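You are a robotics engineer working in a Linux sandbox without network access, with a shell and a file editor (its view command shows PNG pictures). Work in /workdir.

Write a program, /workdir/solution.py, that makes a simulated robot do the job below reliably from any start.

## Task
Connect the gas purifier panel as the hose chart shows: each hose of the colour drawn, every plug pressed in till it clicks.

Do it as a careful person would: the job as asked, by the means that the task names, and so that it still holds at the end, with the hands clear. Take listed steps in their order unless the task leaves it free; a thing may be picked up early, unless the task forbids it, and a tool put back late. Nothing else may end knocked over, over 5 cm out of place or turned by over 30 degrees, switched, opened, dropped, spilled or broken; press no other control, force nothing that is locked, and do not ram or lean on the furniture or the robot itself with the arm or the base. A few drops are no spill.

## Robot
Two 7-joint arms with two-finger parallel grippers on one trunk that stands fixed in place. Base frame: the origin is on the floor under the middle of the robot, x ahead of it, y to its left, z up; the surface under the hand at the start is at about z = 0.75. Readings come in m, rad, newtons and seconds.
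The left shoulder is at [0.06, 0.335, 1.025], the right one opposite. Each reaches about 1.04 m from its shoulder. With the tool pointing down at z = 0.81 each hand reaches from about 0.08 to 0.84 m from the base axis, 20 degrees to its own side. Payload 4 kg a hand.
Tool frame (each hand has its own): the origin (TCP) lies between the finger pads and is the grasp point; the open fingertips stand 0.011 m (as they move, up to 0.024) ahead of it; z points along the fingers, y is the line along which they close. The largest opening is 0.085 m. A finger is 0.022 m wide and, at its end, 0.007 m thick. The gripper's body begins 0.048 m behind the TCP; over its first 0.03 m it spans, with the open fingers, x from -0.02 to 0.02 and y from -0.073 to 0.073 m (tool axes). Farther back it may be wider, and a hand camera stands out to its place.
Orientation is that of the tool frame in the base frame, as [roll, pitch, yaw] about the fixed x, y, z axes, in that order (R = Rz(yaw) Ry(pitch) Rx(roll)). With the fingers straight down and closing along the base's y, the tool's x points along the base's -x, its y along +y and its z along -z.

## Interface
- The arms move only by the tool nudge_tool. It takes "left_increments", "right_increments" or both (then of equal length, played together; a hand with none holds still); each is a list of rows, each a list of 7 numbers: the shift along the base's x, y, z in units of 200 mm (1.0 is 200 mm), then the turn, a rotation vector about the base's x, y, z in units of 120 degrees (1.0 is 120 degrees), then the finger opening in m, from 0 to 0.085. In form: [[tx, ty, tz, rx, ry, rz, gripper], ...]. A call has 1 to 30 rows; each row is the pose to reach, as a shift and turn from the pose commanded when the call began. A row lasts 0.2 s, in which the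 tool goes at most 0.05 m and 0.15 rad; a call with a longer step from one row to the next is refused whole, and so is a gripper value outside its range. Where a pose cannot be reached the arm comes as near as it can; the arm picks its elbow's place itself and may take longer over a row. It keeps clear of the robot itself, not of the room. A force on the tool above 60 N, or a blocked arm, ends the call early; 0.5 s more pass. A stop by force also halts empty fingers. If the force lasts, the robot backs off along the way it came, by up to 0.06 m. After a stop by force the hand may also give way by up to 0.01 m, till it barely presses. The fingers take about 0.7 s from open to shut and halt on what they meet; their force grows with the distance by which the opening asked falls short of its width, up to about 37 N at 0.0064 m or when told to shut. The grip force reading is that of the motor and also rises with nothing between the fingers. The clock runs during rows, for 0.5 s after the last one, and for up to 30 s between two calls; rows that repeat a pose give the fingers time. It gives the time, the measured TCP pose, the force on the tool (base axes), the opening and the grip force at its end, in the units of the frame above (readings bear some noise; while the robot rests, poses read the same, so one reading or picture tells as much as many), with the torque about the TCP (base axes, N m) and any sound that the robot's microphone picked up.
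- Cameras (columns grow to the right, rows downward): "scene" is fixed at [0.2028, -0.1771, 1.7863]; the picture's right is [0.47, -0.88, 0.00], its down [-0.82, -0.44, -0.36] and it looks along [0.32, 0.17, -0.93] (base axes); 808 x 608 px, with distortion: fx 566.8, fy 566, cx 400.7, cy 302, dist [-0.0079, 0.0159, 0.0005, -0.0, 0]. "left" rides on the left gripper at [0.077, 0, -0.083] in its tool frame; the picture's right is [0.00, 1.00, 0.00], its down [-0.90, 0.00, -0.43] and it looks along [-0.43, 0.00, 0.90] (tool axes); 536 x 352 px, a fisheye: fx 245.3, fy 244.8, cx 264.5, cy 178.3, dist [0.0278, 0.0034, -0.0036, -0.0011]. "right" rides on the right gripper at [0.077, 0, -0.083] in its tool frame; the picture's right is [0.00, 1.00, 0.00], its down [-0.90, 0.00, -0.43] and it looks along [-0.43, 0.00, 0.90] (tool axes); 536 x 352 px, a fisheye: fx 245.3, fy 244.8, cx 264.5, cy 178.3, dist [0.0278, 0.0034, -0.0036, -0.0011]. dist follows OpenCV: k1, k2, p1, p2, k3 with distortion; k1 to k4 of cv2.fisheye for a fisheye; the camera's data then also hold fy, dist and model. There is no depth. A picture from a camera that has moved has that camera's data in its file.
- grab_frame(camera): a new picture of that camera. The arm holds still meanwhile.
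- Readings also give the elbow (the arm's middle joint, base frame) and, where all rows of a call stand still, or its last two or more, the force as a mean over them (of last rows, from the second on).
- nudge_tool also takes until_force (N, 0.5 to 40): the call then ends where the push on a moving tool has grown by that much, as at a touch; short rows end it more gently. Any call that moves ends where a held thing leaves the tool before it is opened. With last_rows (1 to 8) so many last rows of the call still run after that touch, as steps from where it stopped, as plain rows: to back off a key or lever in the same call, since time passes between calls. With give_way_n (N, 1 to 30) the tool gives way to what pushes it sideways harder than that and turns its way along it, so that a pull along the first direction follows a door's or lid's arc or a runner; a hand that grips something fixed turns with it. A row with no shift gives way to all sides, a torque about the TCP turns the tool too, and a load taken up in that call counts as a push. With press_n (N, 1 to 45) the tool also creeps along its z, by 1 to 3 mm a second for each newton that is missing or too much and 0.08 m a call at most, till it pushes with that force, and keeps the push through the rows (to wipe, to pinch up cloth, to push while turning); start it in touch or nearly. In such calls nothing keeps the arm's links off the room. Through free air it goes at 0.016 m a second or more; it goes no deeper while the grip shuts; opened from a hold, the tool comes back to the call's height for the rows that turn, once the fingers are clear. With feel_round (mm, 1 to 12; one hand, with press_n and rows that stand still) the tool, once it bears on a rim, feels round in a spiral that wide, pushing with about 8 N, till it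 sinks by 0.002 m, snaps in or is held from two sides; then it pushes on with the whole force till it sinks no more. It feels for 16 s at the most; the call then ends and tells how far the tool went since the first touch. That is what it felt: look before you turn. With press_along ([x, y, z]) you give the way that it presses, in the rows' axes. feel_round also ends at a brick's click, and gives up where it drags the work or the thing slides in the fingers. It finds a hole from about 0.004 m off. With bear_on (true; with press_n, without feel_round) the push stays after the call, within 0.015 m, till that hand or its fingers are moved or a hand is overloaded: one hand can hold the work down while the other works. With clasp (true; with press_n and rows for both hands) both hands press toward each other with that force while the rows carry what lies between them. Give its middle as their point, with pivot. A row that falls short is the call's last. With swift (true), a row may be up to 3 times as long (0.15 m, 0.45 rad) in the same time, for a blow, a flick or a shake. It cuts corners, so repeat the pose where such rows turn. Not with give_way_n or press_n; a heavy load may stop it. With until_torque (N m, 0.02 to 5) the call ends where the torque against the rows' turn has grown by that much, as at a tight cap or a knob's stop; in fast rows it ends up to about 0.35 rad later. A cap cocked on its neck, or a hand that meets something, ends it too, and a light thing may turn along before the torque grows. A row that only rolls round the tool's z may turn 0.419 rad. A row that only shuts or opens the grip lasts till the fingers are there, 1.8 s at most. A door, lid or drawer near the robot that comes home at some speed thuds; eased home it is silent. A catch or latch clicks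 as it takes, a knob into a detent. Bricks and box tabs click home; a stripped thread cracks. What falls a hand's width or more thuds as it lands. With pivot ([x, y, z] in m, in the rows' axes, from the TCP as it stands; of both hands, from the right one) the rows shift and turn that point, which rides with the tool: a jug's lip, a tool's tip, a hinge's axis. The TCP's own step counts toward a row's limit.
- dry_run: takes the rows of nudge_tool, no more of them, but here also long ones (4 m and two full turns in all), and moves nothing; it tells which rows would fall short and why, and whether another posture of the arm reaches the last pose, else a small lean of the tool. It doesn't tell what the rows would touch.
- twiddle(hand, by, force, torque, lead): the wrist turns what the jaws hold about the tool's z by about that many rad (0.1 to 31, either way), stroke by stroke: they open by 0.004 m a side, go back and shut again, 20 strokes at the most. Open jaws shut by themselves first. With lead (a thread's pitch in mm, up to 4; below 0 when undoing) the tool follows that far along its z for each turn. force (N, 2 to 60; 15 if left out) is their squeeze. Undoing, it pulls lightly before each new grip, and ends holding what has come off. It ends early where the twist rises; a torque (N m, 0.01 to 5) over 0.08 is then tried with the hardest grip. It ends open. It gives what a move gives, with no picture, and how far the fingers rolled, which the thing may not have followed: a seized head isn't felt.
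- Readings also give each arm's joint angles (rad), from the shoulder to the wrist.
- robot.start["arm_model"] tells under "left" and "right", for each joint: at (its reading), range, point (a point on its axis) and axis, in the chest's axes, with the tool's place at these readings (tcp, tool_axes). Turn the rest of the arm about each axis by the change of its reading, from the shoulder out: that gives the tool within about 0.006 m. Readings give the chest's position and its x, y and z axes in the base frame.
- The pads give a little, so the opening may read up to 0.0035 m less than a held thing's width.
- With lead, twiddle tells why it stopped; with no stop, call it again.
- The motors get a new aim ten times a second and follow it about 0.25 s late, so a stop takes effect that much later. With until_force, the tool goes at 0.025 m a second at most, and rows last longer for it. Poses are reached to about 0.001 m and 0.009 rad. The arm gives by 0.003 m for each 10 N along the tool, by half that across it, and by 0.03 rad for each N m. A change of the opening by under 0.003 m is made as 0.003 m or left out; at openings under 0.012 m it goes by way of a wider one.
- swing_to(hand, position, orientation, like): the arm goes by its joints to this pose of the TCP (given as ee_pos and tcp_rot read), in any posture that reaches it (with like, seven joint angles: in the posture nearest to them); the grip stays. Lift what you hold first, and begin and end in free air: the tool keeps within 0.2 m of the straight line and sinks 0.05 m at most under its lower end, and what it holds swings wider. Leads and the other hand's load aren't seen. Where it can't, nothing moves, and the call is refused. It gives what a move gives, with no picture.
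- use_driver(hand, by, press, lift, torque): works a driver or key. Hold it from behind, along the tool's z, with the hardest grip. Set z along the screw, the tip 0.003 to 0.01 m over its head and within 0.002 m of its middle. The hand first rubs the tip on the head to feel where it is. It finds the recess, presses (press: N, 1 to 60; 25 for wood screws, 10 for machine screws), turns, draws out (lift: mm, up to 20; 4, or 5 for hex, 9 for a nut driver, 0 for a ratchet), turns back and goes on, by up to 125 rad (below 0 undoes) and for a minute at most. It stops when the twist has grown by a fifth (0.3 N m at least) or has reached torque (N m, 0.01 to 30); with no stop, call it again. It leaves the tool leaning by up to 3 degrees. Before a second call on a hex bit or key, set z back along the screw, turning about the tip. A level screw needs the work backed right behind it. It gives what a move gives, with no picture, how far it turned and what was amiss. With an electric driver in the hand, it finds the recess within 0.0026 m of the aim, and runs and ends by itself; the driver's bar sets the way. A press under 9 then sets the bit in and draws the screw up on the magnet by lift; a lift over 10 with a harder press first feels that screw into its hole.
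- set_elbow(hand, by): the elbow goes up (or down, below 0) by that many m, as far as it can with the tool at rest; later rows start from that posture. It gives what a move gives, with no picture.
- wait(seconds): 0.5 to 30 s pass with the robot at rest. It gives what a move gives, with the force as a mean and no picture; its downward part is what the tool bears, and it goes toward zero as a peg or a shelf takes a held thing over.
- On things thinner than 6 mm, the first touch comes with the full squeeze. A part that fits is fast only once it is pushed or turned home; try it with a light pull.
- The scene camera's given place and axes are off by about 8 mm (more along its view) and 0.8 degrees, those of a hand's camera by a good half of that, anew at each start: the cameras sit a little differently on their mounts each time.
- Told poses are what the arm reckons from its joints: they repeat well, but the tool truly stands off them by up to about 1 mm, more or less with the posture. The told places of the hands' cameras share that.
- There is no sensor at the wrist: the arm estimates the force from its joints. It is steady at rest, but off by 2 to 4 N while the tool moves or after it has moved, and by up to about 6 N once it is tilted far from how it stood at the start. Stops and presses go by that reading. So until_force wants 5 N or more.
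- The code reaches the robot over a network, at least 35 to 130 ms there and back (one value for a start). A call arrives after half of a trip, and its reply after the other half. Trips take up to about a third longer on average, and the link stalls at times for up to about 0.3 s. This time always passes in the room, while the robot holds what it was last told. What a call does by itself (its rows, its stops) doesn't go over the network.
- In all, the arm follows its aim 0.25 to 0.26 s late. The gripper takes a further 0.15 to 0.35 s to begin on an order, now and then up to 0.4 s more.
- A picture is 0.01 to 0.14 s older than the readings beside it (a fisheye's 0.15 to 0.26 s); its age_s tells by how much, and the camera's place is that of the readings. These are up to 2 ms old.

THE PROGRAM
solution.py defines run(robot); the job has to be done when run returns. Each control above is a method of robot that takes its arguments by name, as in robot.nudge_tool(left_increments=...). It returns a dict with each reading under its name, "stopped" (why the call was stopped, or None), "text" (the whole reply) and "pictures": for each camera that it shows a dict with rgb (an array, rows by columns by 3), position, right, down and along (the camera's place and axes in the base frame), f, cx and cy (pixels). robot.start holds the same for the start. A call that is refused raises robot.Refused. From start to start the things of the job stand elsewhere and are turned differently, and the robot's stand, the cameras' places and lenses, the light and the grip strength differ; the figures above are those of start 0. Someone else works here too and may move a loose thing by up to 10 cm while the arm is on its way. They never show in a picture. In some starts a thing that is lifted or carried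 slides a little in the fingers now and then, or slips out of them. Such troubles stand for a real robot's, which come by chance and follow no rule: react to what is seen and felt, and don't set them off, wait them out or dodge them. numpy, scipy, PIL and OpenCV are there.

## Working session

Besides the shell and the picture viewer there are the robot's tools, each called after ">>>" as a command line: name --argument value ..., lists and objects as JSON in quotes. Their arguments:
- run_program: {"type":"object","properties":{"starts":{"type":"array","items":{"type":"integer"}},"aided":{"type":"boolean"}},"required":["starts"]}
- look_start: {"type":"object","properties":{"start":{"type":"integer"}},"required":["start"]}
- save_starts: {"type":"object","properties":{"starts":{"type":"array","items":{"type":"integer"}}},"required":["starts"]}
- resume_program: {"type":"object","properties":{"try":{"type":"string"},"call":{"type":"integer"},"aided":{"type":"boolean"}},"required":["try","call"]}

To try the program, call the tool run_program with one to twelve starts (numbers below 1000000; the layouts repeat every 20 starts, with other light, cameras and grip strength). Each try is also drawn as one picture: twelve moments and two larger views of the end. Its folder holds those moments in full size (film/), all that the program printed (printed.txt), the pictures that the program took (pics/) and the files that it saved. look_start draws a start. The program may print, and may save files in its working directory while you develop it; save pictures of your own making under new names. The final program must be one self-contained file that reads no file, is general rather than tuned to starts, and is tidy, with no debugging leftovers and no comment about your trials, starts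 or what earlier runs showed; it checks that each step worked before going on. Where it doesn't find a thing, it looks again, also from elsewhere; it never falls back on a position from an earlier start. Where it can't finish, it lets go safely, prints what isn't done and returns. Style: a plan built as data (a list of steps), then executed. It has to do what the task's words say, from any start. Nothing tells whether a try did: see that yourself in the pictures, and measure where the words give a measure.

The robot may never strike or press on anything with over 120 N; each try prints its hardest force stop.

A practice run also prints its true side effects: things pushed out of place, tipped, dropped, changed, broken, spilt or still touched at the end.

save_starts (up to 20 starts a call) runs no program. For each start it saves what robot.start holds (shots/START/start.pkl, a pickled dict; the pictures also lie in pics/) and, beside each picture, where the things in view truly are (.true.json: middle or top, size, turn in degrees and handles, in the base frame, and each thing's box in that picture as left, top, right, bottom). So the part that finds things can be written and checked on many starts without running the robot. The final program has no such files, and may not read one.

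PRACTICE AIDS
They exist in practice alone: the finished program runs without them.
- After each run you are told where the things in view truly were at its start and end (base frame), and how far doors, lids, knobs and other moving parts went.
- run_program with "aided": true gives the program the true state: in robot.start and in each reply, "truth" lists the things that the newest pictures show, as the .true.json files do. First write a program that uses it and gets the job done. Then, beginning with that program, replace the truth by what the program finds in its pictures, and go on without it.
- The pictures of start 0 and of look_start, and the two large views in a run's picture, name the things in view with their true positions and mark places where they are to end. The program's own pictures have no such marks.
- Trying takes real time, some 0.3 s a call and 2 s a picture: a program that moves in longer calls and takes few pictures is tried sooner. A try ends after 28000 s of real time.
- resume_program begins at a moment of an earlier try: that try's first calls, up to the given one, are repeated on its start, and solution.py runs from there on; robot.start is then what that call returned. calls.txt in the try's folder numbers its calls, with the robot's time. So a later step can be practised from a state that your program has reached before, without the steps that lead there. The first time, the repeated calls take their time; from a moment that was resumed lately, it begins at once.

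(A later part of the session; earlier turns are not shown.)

>>> run_program --starts '[0,3,6,2]' --aided true

```text
start 0: the program crashed; ended at 144 s after 75 calls; force stops 0; side effects: hose brown2 b is still touched; picture: runs/019_start0/film.png
truly, at the start (base frame, m): brown gas hose middle [0.609, 0.26, 0.753]; brown hose plug middle [0.526, 0.28, 0.757], turned -90.0 degrees; brown hose plug middle [0.526, 0.24, 0.757], turned -90.0 degrees; brown gas hose middle [0.501, -0.184, 0.753]; brown hose plug middle [0.416, -0.17, 0.757], turned -86.0 degrees; brown hose plug middle [0.419, -0.21, 0.757], turned -87.0 degrees; brown gas hose middle [0.839, -0.278, 0.753]; brown hose plug middle [0.754, -0.275, 0.757], turned -78.0 degrees; brown hose plug middle [0.762, -0.314, 0.757], turned -79.0 degrees; red gas hose middle [0.7, 0.315, 0.753]; red hose plug middle [0.623, 0.347, 0.757], turned -102.0 degrees; red hose plug middle [0.614, 0.308, 0.757], turned -103.0 degrees; red gas hose middle [0.844, -0.198, 0.753]; red hose plug middle [0.762, -0.167, 0.757], turned -89.0 degrees; red hose plug middle [0.763, -0.207, 0.757], turned -89.0 degrees; blue gas hose middle [0.818, 0.298, 0.753]
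truly, at the end (base frame, m): brown gas hose middle [0.609, 0.26, 0.753]; brown hose plug middle [0.526, 0.28, 0.757], turned -90.0 degrees; brown hose plug middle [0.526, 0.24, 0.757], turned -90.0 degrees; brown gas hose middle [0.501, -0.184, 0.753]; brown hose plug middle [0.416, -0.17, 0.757], turned -86.0 degrees; brown hose plug middle [0.419, -0.21, 0.757], turned -87.0 degrees; brown gas hose middle [0.694, -0.088, 0.848]; brown hose plug middle [0.663, -0.053, 0.802], turned -133.0 degrees; brown hose plug middle [0.643, -0.123, 0.827], turned 26.0 degrees; red hose plug middle [0.623, 0.347, 0.757], turned -102.0 degrees; red gas hose middle [0.844, -0.198, 0.753]; red hose plug middle [0.762, -0.167, 0.757], turned -89.0 degrees; red hose plug middle [0.763, -0.207, 0.757], turned -89.0 degrees; blue gas hose middle [0.818, 0.298, 0.753]; blue hose plug middle [0.75, 0.245, 0.757], turned -64.0 degrees; blue gas hose middle [0.577, -0.207, 0.755]
the fingers missed the hanging brown plug
the plug did not click into CARRIER
the plug did not click into CARRIER
Traceback (most recent call last):
  File "solution.py", line 843, in run
    step(job,*arguments)
    ~~~~^^^^^^^^^^^^^^^^
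  File "solution.py", line 732, in connect
    self.plug_in(colour, holding[0], ends[OTHER[first]])
    ~~~~~~~~~~~~^^^^^^^^^^^^^^^^^^^^^^^^^^^^^^^^^^^^^^^^
  File "solution.py", line 693, in plug_in
    raise Trouble(f"the plug did not click into {socket}")
<run_path>.Trouble: the plug did not click into CARRIER

start 3: the program crashed; ended at 136 s after 69 calls; force stops 0; side effects: hose brown2 a is still touched; hose brown2 b is still touched; picture: runs/019_start3/film.png
truly, at the start (base frame, m): brown gas hose middle [0.526, 0.02, 0.753]; brown hose plug middle [0.466, 0.081, 0.758], turned -122.0 degrees; brown hose plug middle [0.445, 0.047, 0.757], turned -122.0 degrees; brown gas hose middle [0.543, -0.323, 0.753]; brown hose plug middle [0.464, -0.356, 0.757], turned -54.0 degrees; brown hose plug middle [0.488, -0.389, 0.757], turned -54.0 degrees; brown gas hose middle [0.791, -0.39, 0.753]; brown hose plug middle [0.707, -0.376, 0.758], turned -86.0 degrees; brown hose plug middle [0.709, -0.416, 0.757], turned -87.0 degrees; red gas hose middle [0.627, 0.192, 0.753]; red hose plug middle [0.558, 0.244, 0.757], turned -113.0 degrees; red hose plug middle [0.543, 0.207, 0.757], turned -114.0 degrees; red gas hose middle [0.815, -0.301, 0.753]; red hose plug middle [0.73, -0.291, 0.757], turned -81.0 degrees; red hose plug middle [0.736, -0.331, 0.757], turned -82.0 degrees; blue gas hose middle [0.789, 0.175, 0.753]
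truly, at the end (base frame, m): brown gas hose middle [0.526, 0.02, 0.753]; brown hose plug middle [0.466, 0.081, 0.758], turned -122.0 degrees; brown hose plug middle [0.445, 0.047, 0.757], turned -122.0 degrees; brown gas hose middle [0.543, -0.323, 0.753]; brown hose plug middle [0.464, -0.356, 0.757], turned -54.0 degrees; brown hose plug middle [0.488, -0.389, 0.757], turned -54.0 degrees; brown gas hose middle [0.729, -0.225, 0.873]; brown hose plug middle [0.699, -0.153, 0.805], turned -133.0 degrees; brown hose plug middle [0.703, -0.3, 0.867], turned 60.0 degrees; red gas hose middle [0.627, 0.192, 0.753]; red hose plug middle [0.558, 0.244, 0.757], turned -113.0 degrees; red gas hose middle [0.815, -0.301, 0.753]; red hose plug middle [0.73, -0.291, 0.757], turned -81.0 degrees; red hose plug middle [0.736, -0.331, 0.757], turned -82.0 degrees; blue gas hose middle [0.789, 0.175, 0.753]; blue hose plug middle [0.708, 0.202, 0.757], turned -95.0 degrees
the plug did not click into OXYGEN OUT
the plug did not click into OXYGEN OUT
the plug did not click into OXYGEN OUT
Traceback (most recent call last):
  File "solution.py", line 843, in run
    step(job,*arguments)
    ~~~~^^^^^^^^^^^^^^^^
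  File "solution.py", line 738, in connect
    self.plug_in(colour, first, ends[first])
    ~~~~~~~~~~~~^^^^^^^^^^^^^^^^^^^^^^^^^^^^
  File "solution.py", line 693, in plug_in
    raise Trouble(f"the plug did not click into {socket}")
<run_path>.Trouble: the plug did not click into OXYGEN OUT

start 6: the program crashed; ended at 152 s after 59 calls; force stops 0; side effects: hose brown2 a is still touched; hose brown2 b is still touched; gas panel is still touched; picture: runs/019_start6/film.png
truly, at the start (base frame, m): brown gas hose middle [0.471, 0.266, 0.753]; brown hose plug middle [0.39, 0.238, 0.757], turned -59.0 degrees; brown hose plug middle [0.412, 0.204, 0.757], turned -58.0 degrees; brown gas hose middle [0.487, -0.267, 0.753]; brown hose plug middle [0.402, -0.263, 0.757], turned -79.0 degrees; brown hose plug middle [0.409, -0.303, 0.757], turned -79.0 degrees; brown gas hose middle [0.769, -0.331, 0.753]; brown hose plug middle [0.684, -0.322, 0.757], turned -82.0 degrees; brown hose plug middle [0.689, -0.362, 0.757], turned -83.0 degrees; red gas hose middle [0.477, 0.311, 0.755]; red hose plug middle [0.39, 0.323, 0.757], turned -85.0 degrees; red hose plug middle [0.4, 0.278, 0.758], turned -81.0 degrees; red gas hose middle [0.772, -0.254, 0.753]; red hose plug middle [0.688, -0.237, 0.757], turned -88.0 degrees; red hose plug middle [0.69, -0.277, 0.757], turned -88.0 degrees; blue gas hose middle [0.733, 0.247, 0.753]
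truly, at the end (base frame, m): brown hose plug middle [0.39, 0.238, 0.757], turned -59.0 degrees; brown gas hose middle [0.487, -0.267, 0.753]; brown hose plug middle [0.402, -0.263, 0.757], turned -79.0 degrees; brown hose plug middle [0.409, -0.303, 0.757], turned -79.0 degrees; brown gas hose middle [0.659, -0.173, 0.874]; brown hose plug middle [0.624, -0.099, 0.815], turned -141.0 degrees; brown hose plug middle [0.633, -0.25, 0.867], turned 57.0 degrees; red gas hose middle [0.477, 0.311, 0.755]; red hose plug middle [0.39, 0.323, 0.757], turned -85.0 degrees; red gas hose middle [0.772, -0.254, 0.753]; red hose plug middle [0.688, -0.237, 0.757], turned -88.0 degrees; red hose plug middle [0.69, -0.277, 0.757], turned -88.0 degrees; blue gas hose middle [0.733, 0.247, 0.753]; blue gas hose middle [0.652, -0.247, 0.753]; blue hose plug middle [0.59, -0.244, 0.757], turned -61.0 degrees; blue hose plug middle [0.61, -0.278, 0.758], turned -61.0 degrees
the plug did not click into OXYGEN OUT
the plug did not click into OXYGEN OUT
the plug did not click into OXYGEN OUT
Traceback (most recent call last):
  File "solution.py", line 843, in run
    step(job,*arguments)
    ~~~~^^^^^^^^^^^^^^^^
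  File "solution.py", line 738, in connect
    self.plug_in(colour, first, ends[first])
    ~~~~~~~~~~~~^^^^^^^^^^^^^^^^^^^^^^^^^^^^
  File "solution.py", line 693, in plug_in
    raise Trouble(f"the plug did not click into {socket}")
<run_path>.Trouble: the plug did not click into OXYGEN OUT

start 2: the program crashed; ended at 134 s after 69 calls; force stops 0; side effects: hose brown2 a is still touched; hose brown2 b is still touched; picture: runs/019_start2/film.png
truly, at the start (base frame, m): brown gas hose middle [0.423, 0.17, 0.753]; brown hose plug middle [0.347, 0.208, 0.758], turned -102.0 degrees; brown hose plug middle [0.338, 0.169, 0.758], turned -104.0 degrees; brown gas hose middle [0.443, -0.239, 0.753]; brown hose plug middle [0.363, -0.208, 0.757], turned -98.0 degrees; brown hose plug middle [0.358, -0.248, 0.757], turned -98.0 degrees; brown gas hose middle [0.807, -0.288, 0.753]; brown hose plug middle [0.729, -0.254, 0.757], turned -100.0 degrees; brown hose plug middle [0.722, -0.293, 0.757], turned -101.0 degrees; red gas hose middle [0.471, 0.329, 0.753]; red hose plug middle [0.391, 0.3, 0.757], turned -56.0 degrees; red hose plug middle [0.413, 0.266, 0.757], turned -56.0 degrees; red gas hose middle [0.75, -0.225, 0.753]; red hose plug middle [0.67, -0.204, 0.757], turned -98.0 degrees; red hose plug middle [0.664, -0.244, 0.757], turned -99.0 degrees; blue gas hose middle [0.827, 0.273, 0.787]
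truly, at the end (base frame, m): brown gas hose middle [0.423, 0.17, 0.753]; brown hose plug middle [0.346, 0.208, 0.758], turned -102.0 degrees; brown hose plug middle [0.337, 0.17, 0.758], turned -103.0 degrees; brown gas hose middle [0.443, -0.239, 0.753]; brown hose plug middle [0.363, -0.208, 0.757], turned -98.0 degrees; brown hose plug middle [0.358, -0.248, 0.757], turned -98.0 degrees; brown gas hose middle [0.622, -0.13, 0.877]; brown hose plug middle [0.591, -0.057, 0.815], turned -128.0 degrees; brown hose plug middle [0.595, -0.205, 0.869], turned 54.0 degrees; red hose plug middle [0.413, 0.266, 0.757], turned -56.0 degrees; red gas hose middle [0.75, -0.225, 0.753]; red hose plug middle [0.67, -0.204, 0.757], turned -98.0 degrees; red hose plug middle [0.664, -0.244, 0.758], turned -98.0 degrees; blue gas hose middle [0.827, 0.273, 0.787]; blue hose plug middle [0.77, 0.311, 0.757], turned -104.0 degrees; blue hose plug middle [0.761, 0.272, 0.757], turned -104.0 degrees
the plug did not click into OXYGEN OUT
the plug did not click into OXYGEN OUT
the plug did not click into OXYGEN OUT
Traceback (most recent call last):
  File "solution.py", line 843, in run
    step(job,*arguments)
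    ~~~~^^^^^^^^^^^^^^^^
  File "solution.py", line 738, in connect
    self.plug_in(colour, first, ends[first])
    ~~~~~~~~~~~~^^^^^^^^^^^^^^^^^^^^^^^^^^^^
  File "solution.py", line 693, in plug_in
    raise Trouble(f"the plug did not click into {socket}")
<run_path>.Trouble: the plug did not click into OXYGEN OUT
```

```bash
cd /workdir && cut -c1-260 runs/019_start0/trace.txt
```

```text
==== step 0 survey []
      [1 swing_to t=11.6 real=17(+16.5) l:[0.439, 0.27, 1.03] w=0.0851 F=[1.3, -0.3, 0.2]  ]
      [2 swing_to t=22.6 real=31(+14.3) r:[0.44, -0.27, 1.03] w=0.0851 F=[1.7, -0.9, 1.8]  ]
      [3 nudge_tool t=24.2 real=34(+3.0) l:[0.45, 0.25, 0.99] w=0.0851 F=[1.8, 1.1, -0.5] r:[0.45, -0.19, 0.99] w=0.0851 F=[0.5, -0.6, 1.3]  ]
      [4 grab_frame t= real=35(+1.0) left ]
      [5 grab_frame t= real=36(+1.0) right ]
      [6 nudge_tool t=26.4 real=39(+3.2) l:[0.68, 0.27, 0.959] w=0.0851 F=[0.8, 1.0, 1.7] r:[0.68, -0.21, 0.96] w=0.0851 F=[0.3, -0.9, 0.3]  ]
      [7 grab_frame t= real=40(+1.2) left ]
      [8 grab_frame t= real=42(+1.2) right ]
      [9 nudge_tool t=29.6 real=45(+3.8) l:[0.588, 0.15, 0.93] w=0.0851 F=[1.2, 0.0, -0.5] r:[0.588, -0.09, 0.93] w=0.0851 F=[1.6, -0.3, 0.7]  ]
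      [10 grab_frame t= real=48(+3.0) left ]
      [11 grab_frame t= real=50(+1.1) right ]
      [12 nudge_tool t=32.4 real=53(+3.8) l:[0.598, 0.15, 0.9] w=0.0851 F=[0.8, -0.3, 1.1] r:[0.598, -0.09, 0.9] w=0.0851 F=[-0.3, -0.2, 1.7]  ]
      [13 grab_frame t= real=55(+1.2) left ]
      [14 grab_frame t= real=56(+1.3) right ]
==== step 1 connect ['brown', 'OXYGEN OUT', 'CARRIER']
== checkpoint 14 step 1 {'left': None, 'right': None} 0 [[-0.2, 0.7, -0.9, 1.8, -1.9, -0.7, -1.3], [-0.0, 0.7, -0.9, 1.7, -1.9, -0.8, -1.4]]
      [15 nudge_tool t=38.2 real=66(+8.4) l:[0.44, 0.249, 1.02] w=0.0506 F=[1.3, -1.4, 0.9] r:[0.762, -0.315, 0.866] w=0.0506 F=[-0.1, 0.8, 0.0]  ]
      [16 grab_frame t= real=67(+1.5) right ]
  ## lying [0.764, -0.314, 0.757] tilt 90.0 [1.0]  ERR [3.7, 0.4, 0.4] ang 0.0 truetilt 90
      [17 nudge_tool t=39.2 real=69(+1.5) r:[0.762, -0.314, 0.826] w=0.0304 F=[-0.1, 0.1, 1.3]  ]
      [18 nudge_tool t=40.6 real=71(+2.0) r:[0.762, -0.314, 0.776] w=0.0304 F=[-1.3, 0.5, 0.7]  ]
      [19 nudge_tool t=41.9 real=73(+1.7) r:[0.762, -0.314, 0.776] w=0.0147 F=[-1.3, 0.6, 0.6]  ]
      [20 nudge_tool t=46.3 real=85(+12.3) r:[0.432, -0.314, 1.14] w=0.0147 F=[2.2, -1.0, 0.3]  ]
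== checkpoint 20 step 1 {'left': None, 'right': 'across the fingers'} 0 [[-1.1, 0.6, -1.8, 2.0, -2.4, -1.0, -0.4], [-1.4, 0.7, -2.0, 1.7, -2.6, -1.4, 0.3]]
      [21 nudge_tool t=48.8 real=94(+8.9) l:[0.482, 0.095, 0.96] w=0.0506 F=[0.4, -0.2, -0.5] r:[0.382, -0.055, 1.145] w=0.0147 F=[1.0, -0.8, 0.8]  ]
      [22 wait t=51.4 real=101(+7.1)  ]
      [23 grab_frame t= real=102(+1.6) right ]
      [24 grab_frame t= real=104(+1.6) left ]
  ## hanging [0.402, 0.036, 0.905] tilt 8.4 [1.0, 0.98]  ERR [0.6, 1.9, 1.9] ang 6.3 truetilt 7
      [25 nudge_tool t=53.7 real=110(+6.0) l:[0.382, 0.08, 0.922] w=0.0506 F=[1.1, 0.1, -0.9]  ]
      [26 grab_frame t= real=112(+1.3) left ]
  ## hanging2 [0.402, 0.036, 0.905] tilt 8.0 [1.0, 0.95, 0.6]  ERR [-5.2, 12.0, 4.2] ang 6.9 truetilt 6
      [27 nudge_tool t=54.9 real=114(+2.9) l:[0.398, 0.044, 0.917] w=0.0506 F=[1.9, 0.3, -0.6]  ]
      [28 nudge_tool t=56.9 real=119(+4.6) l:[0.398, 0.045, 0.917] w=0.0 F=[1.9, 0.4, -0.6]  ]
      [29 nudge_tool t=58.4 real=123(+4.2) l:[0.398, 0.045, 0.917] w=0.0506 F=[2.0, 0.4, -0.6]  ]
      [30 nudge_tool t=59.6 real=126(+3.1) l:[0.358, 0.135, 0.929] w=0.0506 F=[0.9, -0.7, -1.4]  ]
  !! the fingers missed the hanging brown plug
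== checkpoint 30 step 1 {'left': None, 'right': 'across the fingers'} 0 [[-0.8, 0.8, -1.6, 2.2, -2.3, -0.8, -0.2], [-0.8, 0.5, -1.9, 1.7, -2.7, -1.1, 0.0]]
      [31 nudge_tool t=61.4 real=131(+5.2) l:[0.482, 0.095, 0.96] w=0.0506 F=[1.3, 1.6, -0.9] r:[0.382, -0.055, 1.145] w=0.0147 F=[1.6, -0.2, -0.4]  ]
      [32 wait t=63.9 real=136(+4.3)  ]
      [33 grab_frame t= real=137(+1.5) right ]
      [34 grab_frame t= real=138(+1.2) left ]
  ## hanging [0.413, 0.015, 0.901] tilt 3.6 [1.0, 0.98]  ERR [1.5, -0.3, 0.6] ang 3.6 truetilt 6
      [35 nudge_tool t=66.3 real=144(+5.1) l:[0.391, 0.06, 0.915] w=0.0506 F=[2.0, 0.0, 0.3]  ]
      [36 grab_frame t= real=145(+1.0) left ]
  ## hanging2 [0.413, 0.015, 0.901] tilt 4.5 [1.0, 0.98, 0.83]  ERR [1.4, -0.5, 0.6] ang 5.4 truetilt 6
      [37 nudge_tool t=67.5 real=147(+2.6) l:[0.408, 0.024, 0.911] w=0.0506 F=[0.8, 0.3, -0.6]  ]
      [38 nudge_tool t=69.1 real=150(+3.1) l:[0.409, 0.024, 0.911] w=0.0147 F=[0.9, 0.3, -0.6]  ]
  ## held [0.412, 0.015, 0.901] tilt 4.4 None inhand [-3.8, 0.0, 14.6] 30.0 ERR [0.2, -1.5, 0.6] ang 4.8 truetilt 5
== checkpoint 38 step 1 {'left': 'along', 'right': 'across the fingers'} 0 [[-0.4, 0.8, -1.4, 2.1, -2.0, -0.6, -0.5], [-0.8, 0.5, -1.9, 1.7, -2.7, -1.1, 0.0]]
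      [39 nudge_tool t=70.9 real=158(+7.2) l:[0.382, 0.06, 1.11] w=0.0147 F=[3.0, -2.5, -1.2] r:[0.402, -0.075, 0.96] w=0.0147 F=[1.7, 0.8, 0.6]  ]
      [40 nudge_tool t=72.2 real=162(+4.2) r:[0.401, -0.076, 0.96] w=0.0506 F=[1.6, 1.6, 0.2]  ]
      [41 nudge_tool t=73.2 real=165(+3.1) r:[0.382, -0.145, 0.98] w=0.0506 F=[2.3, 1.1, 0.9]  ]
== checkpoint 41 step 1 {'left': 'along', 'right': None} 0 [[-0.7, 0.7, -2.0, 1.8, -2.4, -1.2, -0.2], [-1.0, 0.6, -1.7, 2.2, -2.5, -0.6, 0.1]]
      [42 nudge_tool t=74.9 real=171(+6.1) l:[0.382, 0.06, 1.11] w=0.0147 F=[3.1, -2.1, -1.1] r:[0.482, -0.065, 0.959] w=0.0506 F=[0.8, -0.2, 0.0]  ]
      [43 wait t=77.5 real=178(+7.3)  ]
      [44 grab_frame t= real=180(+1.3) left ]
      [45 grab_frame t= real=181(+1.1) right ]
  ## hanging [0.413, 0.006, 0.901] tilt 15.8 [0.93, 0.81]  ERR [2.3, -1.6, 0.4] ang 3.8 truetilt 12
      [46 nudge_tool t=79.9 real=185(+4.0) r:[0.394, -0.041, 0.91] w=0.0506 F=[1.2, 0.3, -0.2]  ]
      [47 grab_frame t= real=186(+1.1) right ]
  ## hanging2 [0.412, 0.007, 0.901] tilt 12.5 [0.88, 0.9, 0.98]  ERR [1.7, -0.5, -0.1] ang 2.4 truetilt 12
      [48 nudge_tool t=81.3 real=189(+2.9) r:[0.41, -0.002, 0.912] w=0.0506 F=[2.4, 0.6, 0.1]  ]
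      [49 nudge_tool t=82.8 real=192(+3.5) r:[0.41, -0.003, 0.912] w=0.0147 F=[2.4, 0.6, 0.0]  ]
  ## held [0.412, 0.007, 0.901] tilt 12.7 None inhand [-3.4, -0.0, 14.4] 30.0 ERR [0.4, 0.5, 0.1] ang 2.6 truetilt 13
== checkpoint 49 step 1 {'left': 'along', 'right': 'along'} 0 [[-0.7, 0.7, -2.0, 1.8, -2.4, -1.2, -0.2], [-0.3, 0.8, -1.2, 2.0, -2.4, -0.5, -0.1]]
      [50 nudge_tool t=87.0 real=207(+14.2) l:[0.655, -0.05, 0.84] w=0.0147 F=[1.9, -0.9, -0.7] r:[0.665, -0.213, 0.88] w=0.0147 F=[0.4, 0.9, -0.7]  ]
      [51 grab_frame t= real=208(+1.8) left ]
  ## hover [0.665, -0.053, 0.829] tilt 0.2 None inhand [-3.8, 0.0, 14.6] 30.0 ERR [1.5, -1.1, 0.9] ang 0.8 truetilt 1
      [52 nudge_tool t=87.9 real=211(+2.4) l:[0.655, -0.05, 0.828] w=0.0147 F=[1.8, 0.2, -0.8]  ]
      [53 nudge_tool t=93.7 real=227(+16.3) l:[0.654, -0.049, 0.816] w=0.0147 F=[4.4, -0.5, 1.1] ['the left tool went since the first touch: [-0.0008, 0.0003, -0.0073]', 'stopped in row 5 (left hand): it sank and bears again, or is held from two sides; the com
  ## pressed 0.009210848097974678 None
      [54 nudge_tool t=95.2 real=233(+6.1) l:[0.652, -0.048, 0.816] w=0.0147 F=[-6.3, 3.7, 25.2]  ]
      [55 nudge_tool t=96.7 real=237(+3.8) l:[0.65, -0.048, 0.815] w=0.0147 F=[-7.3, 5.0, 24.0]  ]
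      [56 nudge_tool t=98.3 real=242(+5.2) l:[0.655, -0.05, 0.816] w=0.0147 F=[-8.8, 6.6, 26.7]  ]
      [57 nudge_tool t=99.8 real=247(+4.5) l:[0.658, -0.051, 0.817] w=0.0147 F=[-7.2, 7.6, 26.3] ['heard: snap'] ]
      [58 nudge_tool t=101.8 real=252(+4.8) l:[0.656, -0.055, 0.816] w=0.025 F=[2.5, -4.6, -0.3]  ]
      [59 nudge_tool t=104.3 real=256(+4.8) l:[0.601, -0.031, 0.864] w=0.0256 F=[2.0, -0.8, -0.3]  ]
      [60 nudge_tool t=105.6 real=258(+2.0) l:[0.576, 0.05, 0.977] w=0.0256 F=[2.9, -1.2, 0.0]  ]
== checkpoint 60 step 1 {'left': None, 'right': 'along'} 1 [[-0.1, 0.7, -1.0, 1.6, -2.1, -0.9, -0.9], [-0.7, 1.2, -1.4, 1.4, -2.3, -0.9, 0.7]]
      [61 nudge_tool t=107.8 real=267(+8.1) r:[0.64, -0.131, 0.839] w=0.0147 F=[-0.3, 0.5, 0.5]  ]
      [62 grab_frame t= real=268(+1.1) right ]
  ## hover [0.648, -0.124, 0.829] tilt 0.1 None inhand [-3.4, -0.0, 14.4] 30.0 ERR [0.1, -0.2, 0.6] ang 1.0 truetilt 1
      [63 nudge_tool t=108.6 real=270(+2.4) r:[0.641, -0.131, 0.828] w=0.0147 F=[-0.6, -0.4, 1.8]  ]
      [64 nudge_tool t=114.6 real=291(+21.4) r:[0.638, -0.13, 0.816] w=0.0147 F=[2.8, -1.0, 1.7] ['the right tool went since the first touch: [-0.0022, 0.0012, -0.01]', 'stopped in row 5 (right hand): it sank and bears again, or is held from two sides; the com
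  ## pressed 0.009630538482774398 None
      [65 nudge_tool t=116.2 real=296(+5.0) r:[0.637, -0.131, 0.816] w=0.0147 F=[-7.8, -5.9, 25.0]  ]
      [66 nudge_tool t=117.7 real=301(+4.3) r:[0.635, -0.133, 0.815] w=0.0147 F=[-6.5, -4.2, 24.5]  ]
      [67 nudge_tool t=119.3 real=305(+4.4) r:[0.639, -0.13, 0.816] w=0.0147 F=[-10.2, -3.8, 25.8]  ]
      [68 nudge_tool t=120.8 real=310(+4.8) r:[0.64, -0.128, 0.817] w=0.0144 F=[-10.1, -6.6, 26.0]  ]
      [69 nudge_tool t=122.3 real=315(+5.1) r:[0.642, -0.127, 0.817] w=0.0144 F=[-11.3, -7.6, 26.0]  ]
      [70 nudge_tool t=123.5 real=318(+3.2) r:[0.641, -0.131, 0.829] w=0.0144 F=[1.2, 1.1, -0.3]  ]
  !! the plug did not click into CARRIER
== checkpoint 70 step 1 {'left': None, 'right': 'along'} 1 [[-0.1, 0.7, -1.0, 1.6, -2.1, -0.9, -0.9], [-0.2, 0.8, -0.7, 1.7, -2.4, -0.3, -0.2]]
      [71 nudge_tool t=125.2 real=324(+5.5) r:[0.641, -0.131, 0.84] w=0.0144 F=[0.2, 1.1, 0.0]  ]
      [72 grab_frame t= real=325(+1.1) right ]
  ## hover [0.649, -0.124, 0.829] tilt 0.2 None inhand [-3.4, -0.0, 14.4] 30.0 ERR [0.9, 0.7, -0.8] ang 3.8 truetilt 4
      [73 nudge_tool t=126.0 real=327(+2.0) r:[0.64, -0.13, 0.828] w=0.0144 F=[0.8, 0.1, 1.2]  ]
      [74 nudge_tool t=143.1 real=385(+58.4) r:[0.636, -0.136, 0.824] w=0.0144 F=[4.3, -2.1, 10.8] ['the right tool went since the first touch: [-0.0051, -0.0046, -0.001]'] ]
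  ## pressed 0.0013305384827743127 None
      [75 nudge_tool t=144.0 real=389(+3.7) r:[0.636, -0.129, 0.839] w=0.0144 F=[0.9, 0.8, 1.1]  ]
  !! the plug did not click into CARRIER
```

```bash
cd /workdir && for s in 3 6 2; do echo == $s; grep -E '##|!!|==' runs/019_start$s/trace.txt | cut -c1-220; done
```

```text
== 3
==== step 0 survey []
==== step 1 connect ['brown', 'OXYGEN OUT', 'CARRIER']
== checkpoint 14 step 1 {'left': None, 'right': None} 0 [[0.1, 0.8, -0.8, 1.6, -2.0, -0.9, -1.3], [-0.3, 0.7, -0.9, 1.8, -1.9, -0.7, -1.2]]
  ## lying [0.711, -0.415, 0.757] tilt 90.0 [1.0]  ERR [4.2, 1.3, 0.4] ang 2.4 truetilt 90
== checkpoint 20 step 1 {'left': None, 'right': 'across the fingers'} 0 [[-0.7, 0.5, -1.5, 1.9, -2.5, -0.9, -0.6], [-1.4, 0.8, -1.9, 1.5, -2.6, -1.5, 0.5]]
  ## hanging [0.435, -0.041, 0.902] tilt 4.5 [0.79, 0.88]  ERR [-0.4, -1.7, 0.1] ang 2.5 truetilt 7
  ## hanging2 [0.436, -0.038, 0.902] tilt 12.9 [0.74, 1.0, 0.93]  ERR [0.5, -1.8, 0.5] ang 7.6 truetilt 6
  ## held [0.435, -0.038, 0.902] tilt 12.7 None inhand [-4.3, 0.0, 14.7] 30.1 ERR [0.2, -1.9, 0.5] ang 5.3 truetilt 9
== checkpoint 28 step 1 {'left': 'along', 'right': 'across the fingers'} 0 [[-0.3, 0.8, -1.2, 2.1, -2.1, -0.3, -0.4], [-0.9, 0.5, -1.9, 1.6, -2.7, -1.2, 0.2]]
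== checkpoint 31 step 1 {'left': 'along', 'right': None} 0 [[-0.5, 0.6, -1.7, 1.6, -2.5, -1.1, -0.1], [-1.1, 0.7, -1.7, 2.1, -2.5, -0.7, 0.3]]
  ## hanging [0.446, -0.044, 0.901] tilt 18.4 [0.88, 0.93]  ERR [0.0, -0.5, 0.1] ang 2.5 truetilt 16
  ## hanging2 [0.446, -0.043, 0.901] tilt 15.5 [0.9, 0.86, 0.98]  ERR [-0.0, -0.3, 0.2] ang 4.4 truetilt 16
  ## held [0.445, -0.044, 0.901] tilt 15.5 None inhand [-3.5, -0.0, 14.9] 30.1 ERR [-0.1, -0.6, 1.3] ang 4.3 truetilt 15
== checkpoint 39 step 1 {'left': 'along', 'right': 'along'} 0 [[-0.5, 0.6, -1.7, 1.6, -2.5, -1.1, -0.1], [-0.5, 0.9, -1.3, 1.9, -2.5, -0.7, 0.1]]
  ## hover [0.699, -0.152, 0.829] tilt 0.1 None inhand [-4.3, 0.0, 14.7] 30.1 ERR [1.0, -0.4, 0.9] ang 7.0 truetilt 7
  ## pressed 0.006478607084241084 None
  !! the plug did not click into OXYGEN OUT
== checkpoint 49 step 1 {'left': 'along', 'right': 'along'} 0 [[0.5, 1.2, -0.7, 1.0, -2.0, -0.8, -0.9], [-0.7, 1.3, -1.4, 1.2, -2.4, -1.1, 0.9]]
  ## hover [0.698, -0.151, 0.834] tilt 0.4 None inhand [-4.3, 0.0, 14.7] 30.1 ERR [1.9, -1.3, -0.4] ang 0.7 truetilt 1
  ## pressed 0.008778607084241163 None
  !! the plug did not click into OXYGEN OUT
== checkpoint 59 step 1 {'left': 'along', 'right': 'along'} 0 [[0.5, 1.2, -0.7, 0.9, -2.0, -0.9, -0.9], [-0.7, 1.3, -1.4, 1.2, -2.4, -1.1, 0.9]]
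  ## hover [0.697, -0.15, 0.833] tilt 0.3 None inhand [-4.3, 0.0, 14.7] 30.1 ERR [2.8, -1.2, 0.5] ang 3.0 truetilt 3
  ## pressed 0.00797860708424114 None
  !! the plug did not click into OXYGEN OUT
== 6
==== step 0 survey []
==== step 1 connect ['brown', 'OXYGEN OUT', 'CARRIER']
== checkpoint 14 step 1 {'left': None, 'right': None} 0 [[0.0, 0.6, -0.8, 1.8, -1.9, -0.7, -1.5], [-0.1, 0.6, -0.8, 1.9, -1.9, -0.7, -1.4]]
  ## lying [0.692, -0.361, 0.757] tilt 90.0 [0.98]  ERR [5.5, 1.1, 0.5] ang 2.1 truetilt 90
== checkpoint 20 step 1 {'left': None, 'right': 'across the fingers'} 0 [[-0.9, 0.5, -1.7, 2.0, -2.5, -1.0, -0.4], [-1.5, 0.8, -2.1, 1.7, -2.6, -1.5, 0.3]]
  ## hanging [0.383, -0.011, 0.903] tilt 2.4 [1.0, 1.0]  ERR [2.4, 0.7, 1.4] ang 5.0 truetilt 5
  ## hanging2 [0.381, -0.016, 0.9] tilt 8.0 [0.57, 0.98, 1.0]  ERR [3.4, -6.4, -1.9] ang 3.6 truetilt 5
  ## held [0.381, -0.016, 0.9] tilt 8.3 None inhand [-3.9, 0.0, 14.7] 29.9 ERR [2.6, -6.5, -2.1] ang 3.1 truetilt 6
== checkpoint 28 step 1 {'left': 'along', 'right': 'across the fingers'} 0 [[-0.3, 0.7, -1.2, 2.2, -2.0, -0.2, -0.6], [-1.0, 0.5, -2.1, 1.8, -2.7, -1.1, 0.0]]
== checkpoint 31 step 1 {'left': 'along', 'right': None} 0 [[-0.6, 0.6, -2.0, 1.8, -2.5, -1.1, -0.3], [-1.2, 0.7, -1.9, 2.3, -2.5, -0.7, 0.1]]
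  ## hanging [0.376, -0.018, 0.905] tilt 19.7 [0.93, 0.98]  ERR [1.7, 0.2, 2.1] ang 6.7 truetilt 13
  ## hanging2 [0.376, -0.018, 0.904] tilt 16.7 [0.9, 1.0, 0.95]  ERR [1.4, 0.7, 1.6] ang 4.0 truetilt 13
  ## held [0.376, -0.018, 0.905] tilt 16.9 None inhand [-3.5, -0.0, 14.5] 30.2 ERR [0.1, 0.5, 1.7] ang 1.7 truetilt 17
== checkpoint 39 step 1 {'left': 'along', 'right': 'along'} 0 [[-0.6, 0.6, -2.0, 1.8, -2.5, -1.1, -0.3], [-0.5, 0.8, -1.3, 2.1, -2.5, -0.4, -0.1]]
  ## hover [0.63, -0.102, 0.83] tilt 0.3 None inhand [-3.9, 0.0, 14.7] 29.9 ERR [6.4, -2.6, -1.4] ang 3.7 truetilt 4
  ## pressed 0.0023970552913544774 None
  !! the plug did not click into OXYGEN OUT
== checkpoint 44 step 1 {'left': 'along', 'right': 'along'} 0 [[0.4, 1.0, -0.7, 1.4, -1.9, -0.8, -1.2], [-0.8, 1.2, -1.4, 1.5, -2.3, -0.9, 0.7]]
  ## hover [0.631, -0.102, 0.83] tilt 0.2 None inhand [-3.9, 0.0, 14.7] 29.9 ERR [6.8, -2.7, -1.7] ang 5.0 truetilt 5
  ## pressed 0.0025970552913544553 None
  !! the plug did not click into OXYGEN OUT
== checkpoint 49 step 1 {'left': 'along', 'right': 'along'} 0 [[0.4, 1.0, -0.7, 1.4, -1.9, -0.8, -1.2], [-0.8, 1.2, -1.4, 1.5, -2.3, -0.9, 0.7]]
  ## hover [0.63, -0.102, 0.831] tilt 0.1 None inhand [-3.9, 0.0, 14.7] 29.9 ERR [6.4, -2.5, -1.5] ang 5.0 truetilt 5
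  ## pressed 0.009397055291354484 None
  !! the plug did not click into OXYGEN OUT
== 2
==== step 0 survey []
==== step 1 connect ['brown', 'OXYGEN OUT', 'CARRIER']
== checkpoint 14 step 1 {'left': None, 'right': None} 0 [[-0.1, 0.5, -0.9, 2.1, -1.9, -0.6, -1.5], [0.1, 0.5, -0.8, 2.0, -1.9, -0.7, -1.6]]
  ## lying [0.723, -0.294, 0.757] tilt 90.0 [1.0]  ERR [3.0, -1.4, 0.4] ang 0.0 truetilt 90
== checkpoint 20 step 1 {'left': None, 'right': 'across the fingers'} 0 [[-1.1, 0.5, -1.7, 2.0, -2.5, -1.0, -0.4], [-1.4, 0.7, -2.1, 1.7, -2.6, -1.3, 0.2]]
  ## hanging [0.371, 0.015, 0.904] tilt 7.7 [1.0, 1.0]  ERR [-0.2, -1.6, -0.3] ang 2.0 truetilt 6
  ## hanging2 [0.372, 0.017, 0.905] tilt 6.1 [0.93, 0.95, 0.9]  ERR [-1.5, 1.5, 1.6] ang 5.6 truetilt 6
  ## held [0.372, 0.017, 0.905] tilt 6.1 None inhand [-4.0, -0.0, 14.7] 30.1 ERR [-1.2, 1.5, 1.7] ang 5.6 truetilt 6
== checkpoint 28 step 1 {'left': 'along', 'right': 'across the fingers'} 0 [[-0.4, 0.7, -1.3, 2.2, -2.1, -0.4, -0.5], [-0.9, 0.5, -2.0, 1.7, -2.7, -1.1, -0.0]]
== checkpoint 31 step 1 {'left': 'along', 'right': None} 0 [[-0.7, 0.6, -2.0, 1.8, -2.5, -1.1, -0.2], [-1.1, 0.6, -1.8, 2.3, -2.5, -0.6, 0.1]]
  ## hanging [0.383, 0.003, 0.901] tilt 13.6 [0.98, 0.88]  ERR [-0.4, -1.3, -0.2] ang 2.3 truetilt 13
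  ## hanging2 [0.383, 0.004, 0.901] tilt 13.5 [0.98, 0.86, 0.98]  ERR [-0.6, -0.9, 0.1] ang 3.0 truetilt 13
  ## held [0.383, 0.004, 0.901] tilt 13.8 None inhand [-4.1, -0.0, 14.3] 29.7 ERR [-0.5, -1.1, 0.1] ang 2.9 truetilt 14
== checkpoint 39 step 1 {'left': 'along', 'right': 'along'} 0 [[-0.7, 0.6, -2.0, 1.8, -2.5, -1.1, -0.2], [-0.4, 0.8, -1.3, 2.1, -2.4, -0.4, -0.2]]
  ## hover [0.59, -0.058, 0.828] tilt 0.3 None inhand [-4.0, -0.0, 14.7] 30.1 ERR [-1.9, -0.8, 1.0] ang 2.9 truetilt 3
  ## pressed 0.005975651862079379 None
  !! the plug did not click into OXYGEN OUT
== checkpoint 49 step 1 {'left': 'along', 'right': 'along'} 0 [[0.3, 0.9, -0.6, 1.6, -1.9, -0.7, -1.3], [-0.8, 1.2, -1.4, 1.7, -2.3, -0.8, 0.6]]
  ## hover [0.591, -0.057, 0.837] tilt 1.3 None inhand [-4.0, -0.0, 14.7] 30.1 ERR [-1.3, -0.1, -0.5] ang 1.7 truetilt 3
  ## pressed 0.008275651862079347 None
  !! the plug did not click into OXYGEN OUT
== checkpoint 59 step 1 {'left': 'along', 'right': 'along'} 0 [[0.4, 0.8, -0.6, 1.6, -1.9, -0.6, -1.4], [-0.8, 1.2, -1.4, 1.7, -2.3, -0.8, 0.6]]
  ## hover [0.591, -0.058, 0.829] tilt 0.1 None inhand [-4.0, -0.0, 14.7] 30.1 ERR [-0.7, -1.0, -2.4] ang 0.1 truetilt 0
  ## pressed 0.008575651862079314 None
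  !! the plug did not click into OXYGEN OUT
```

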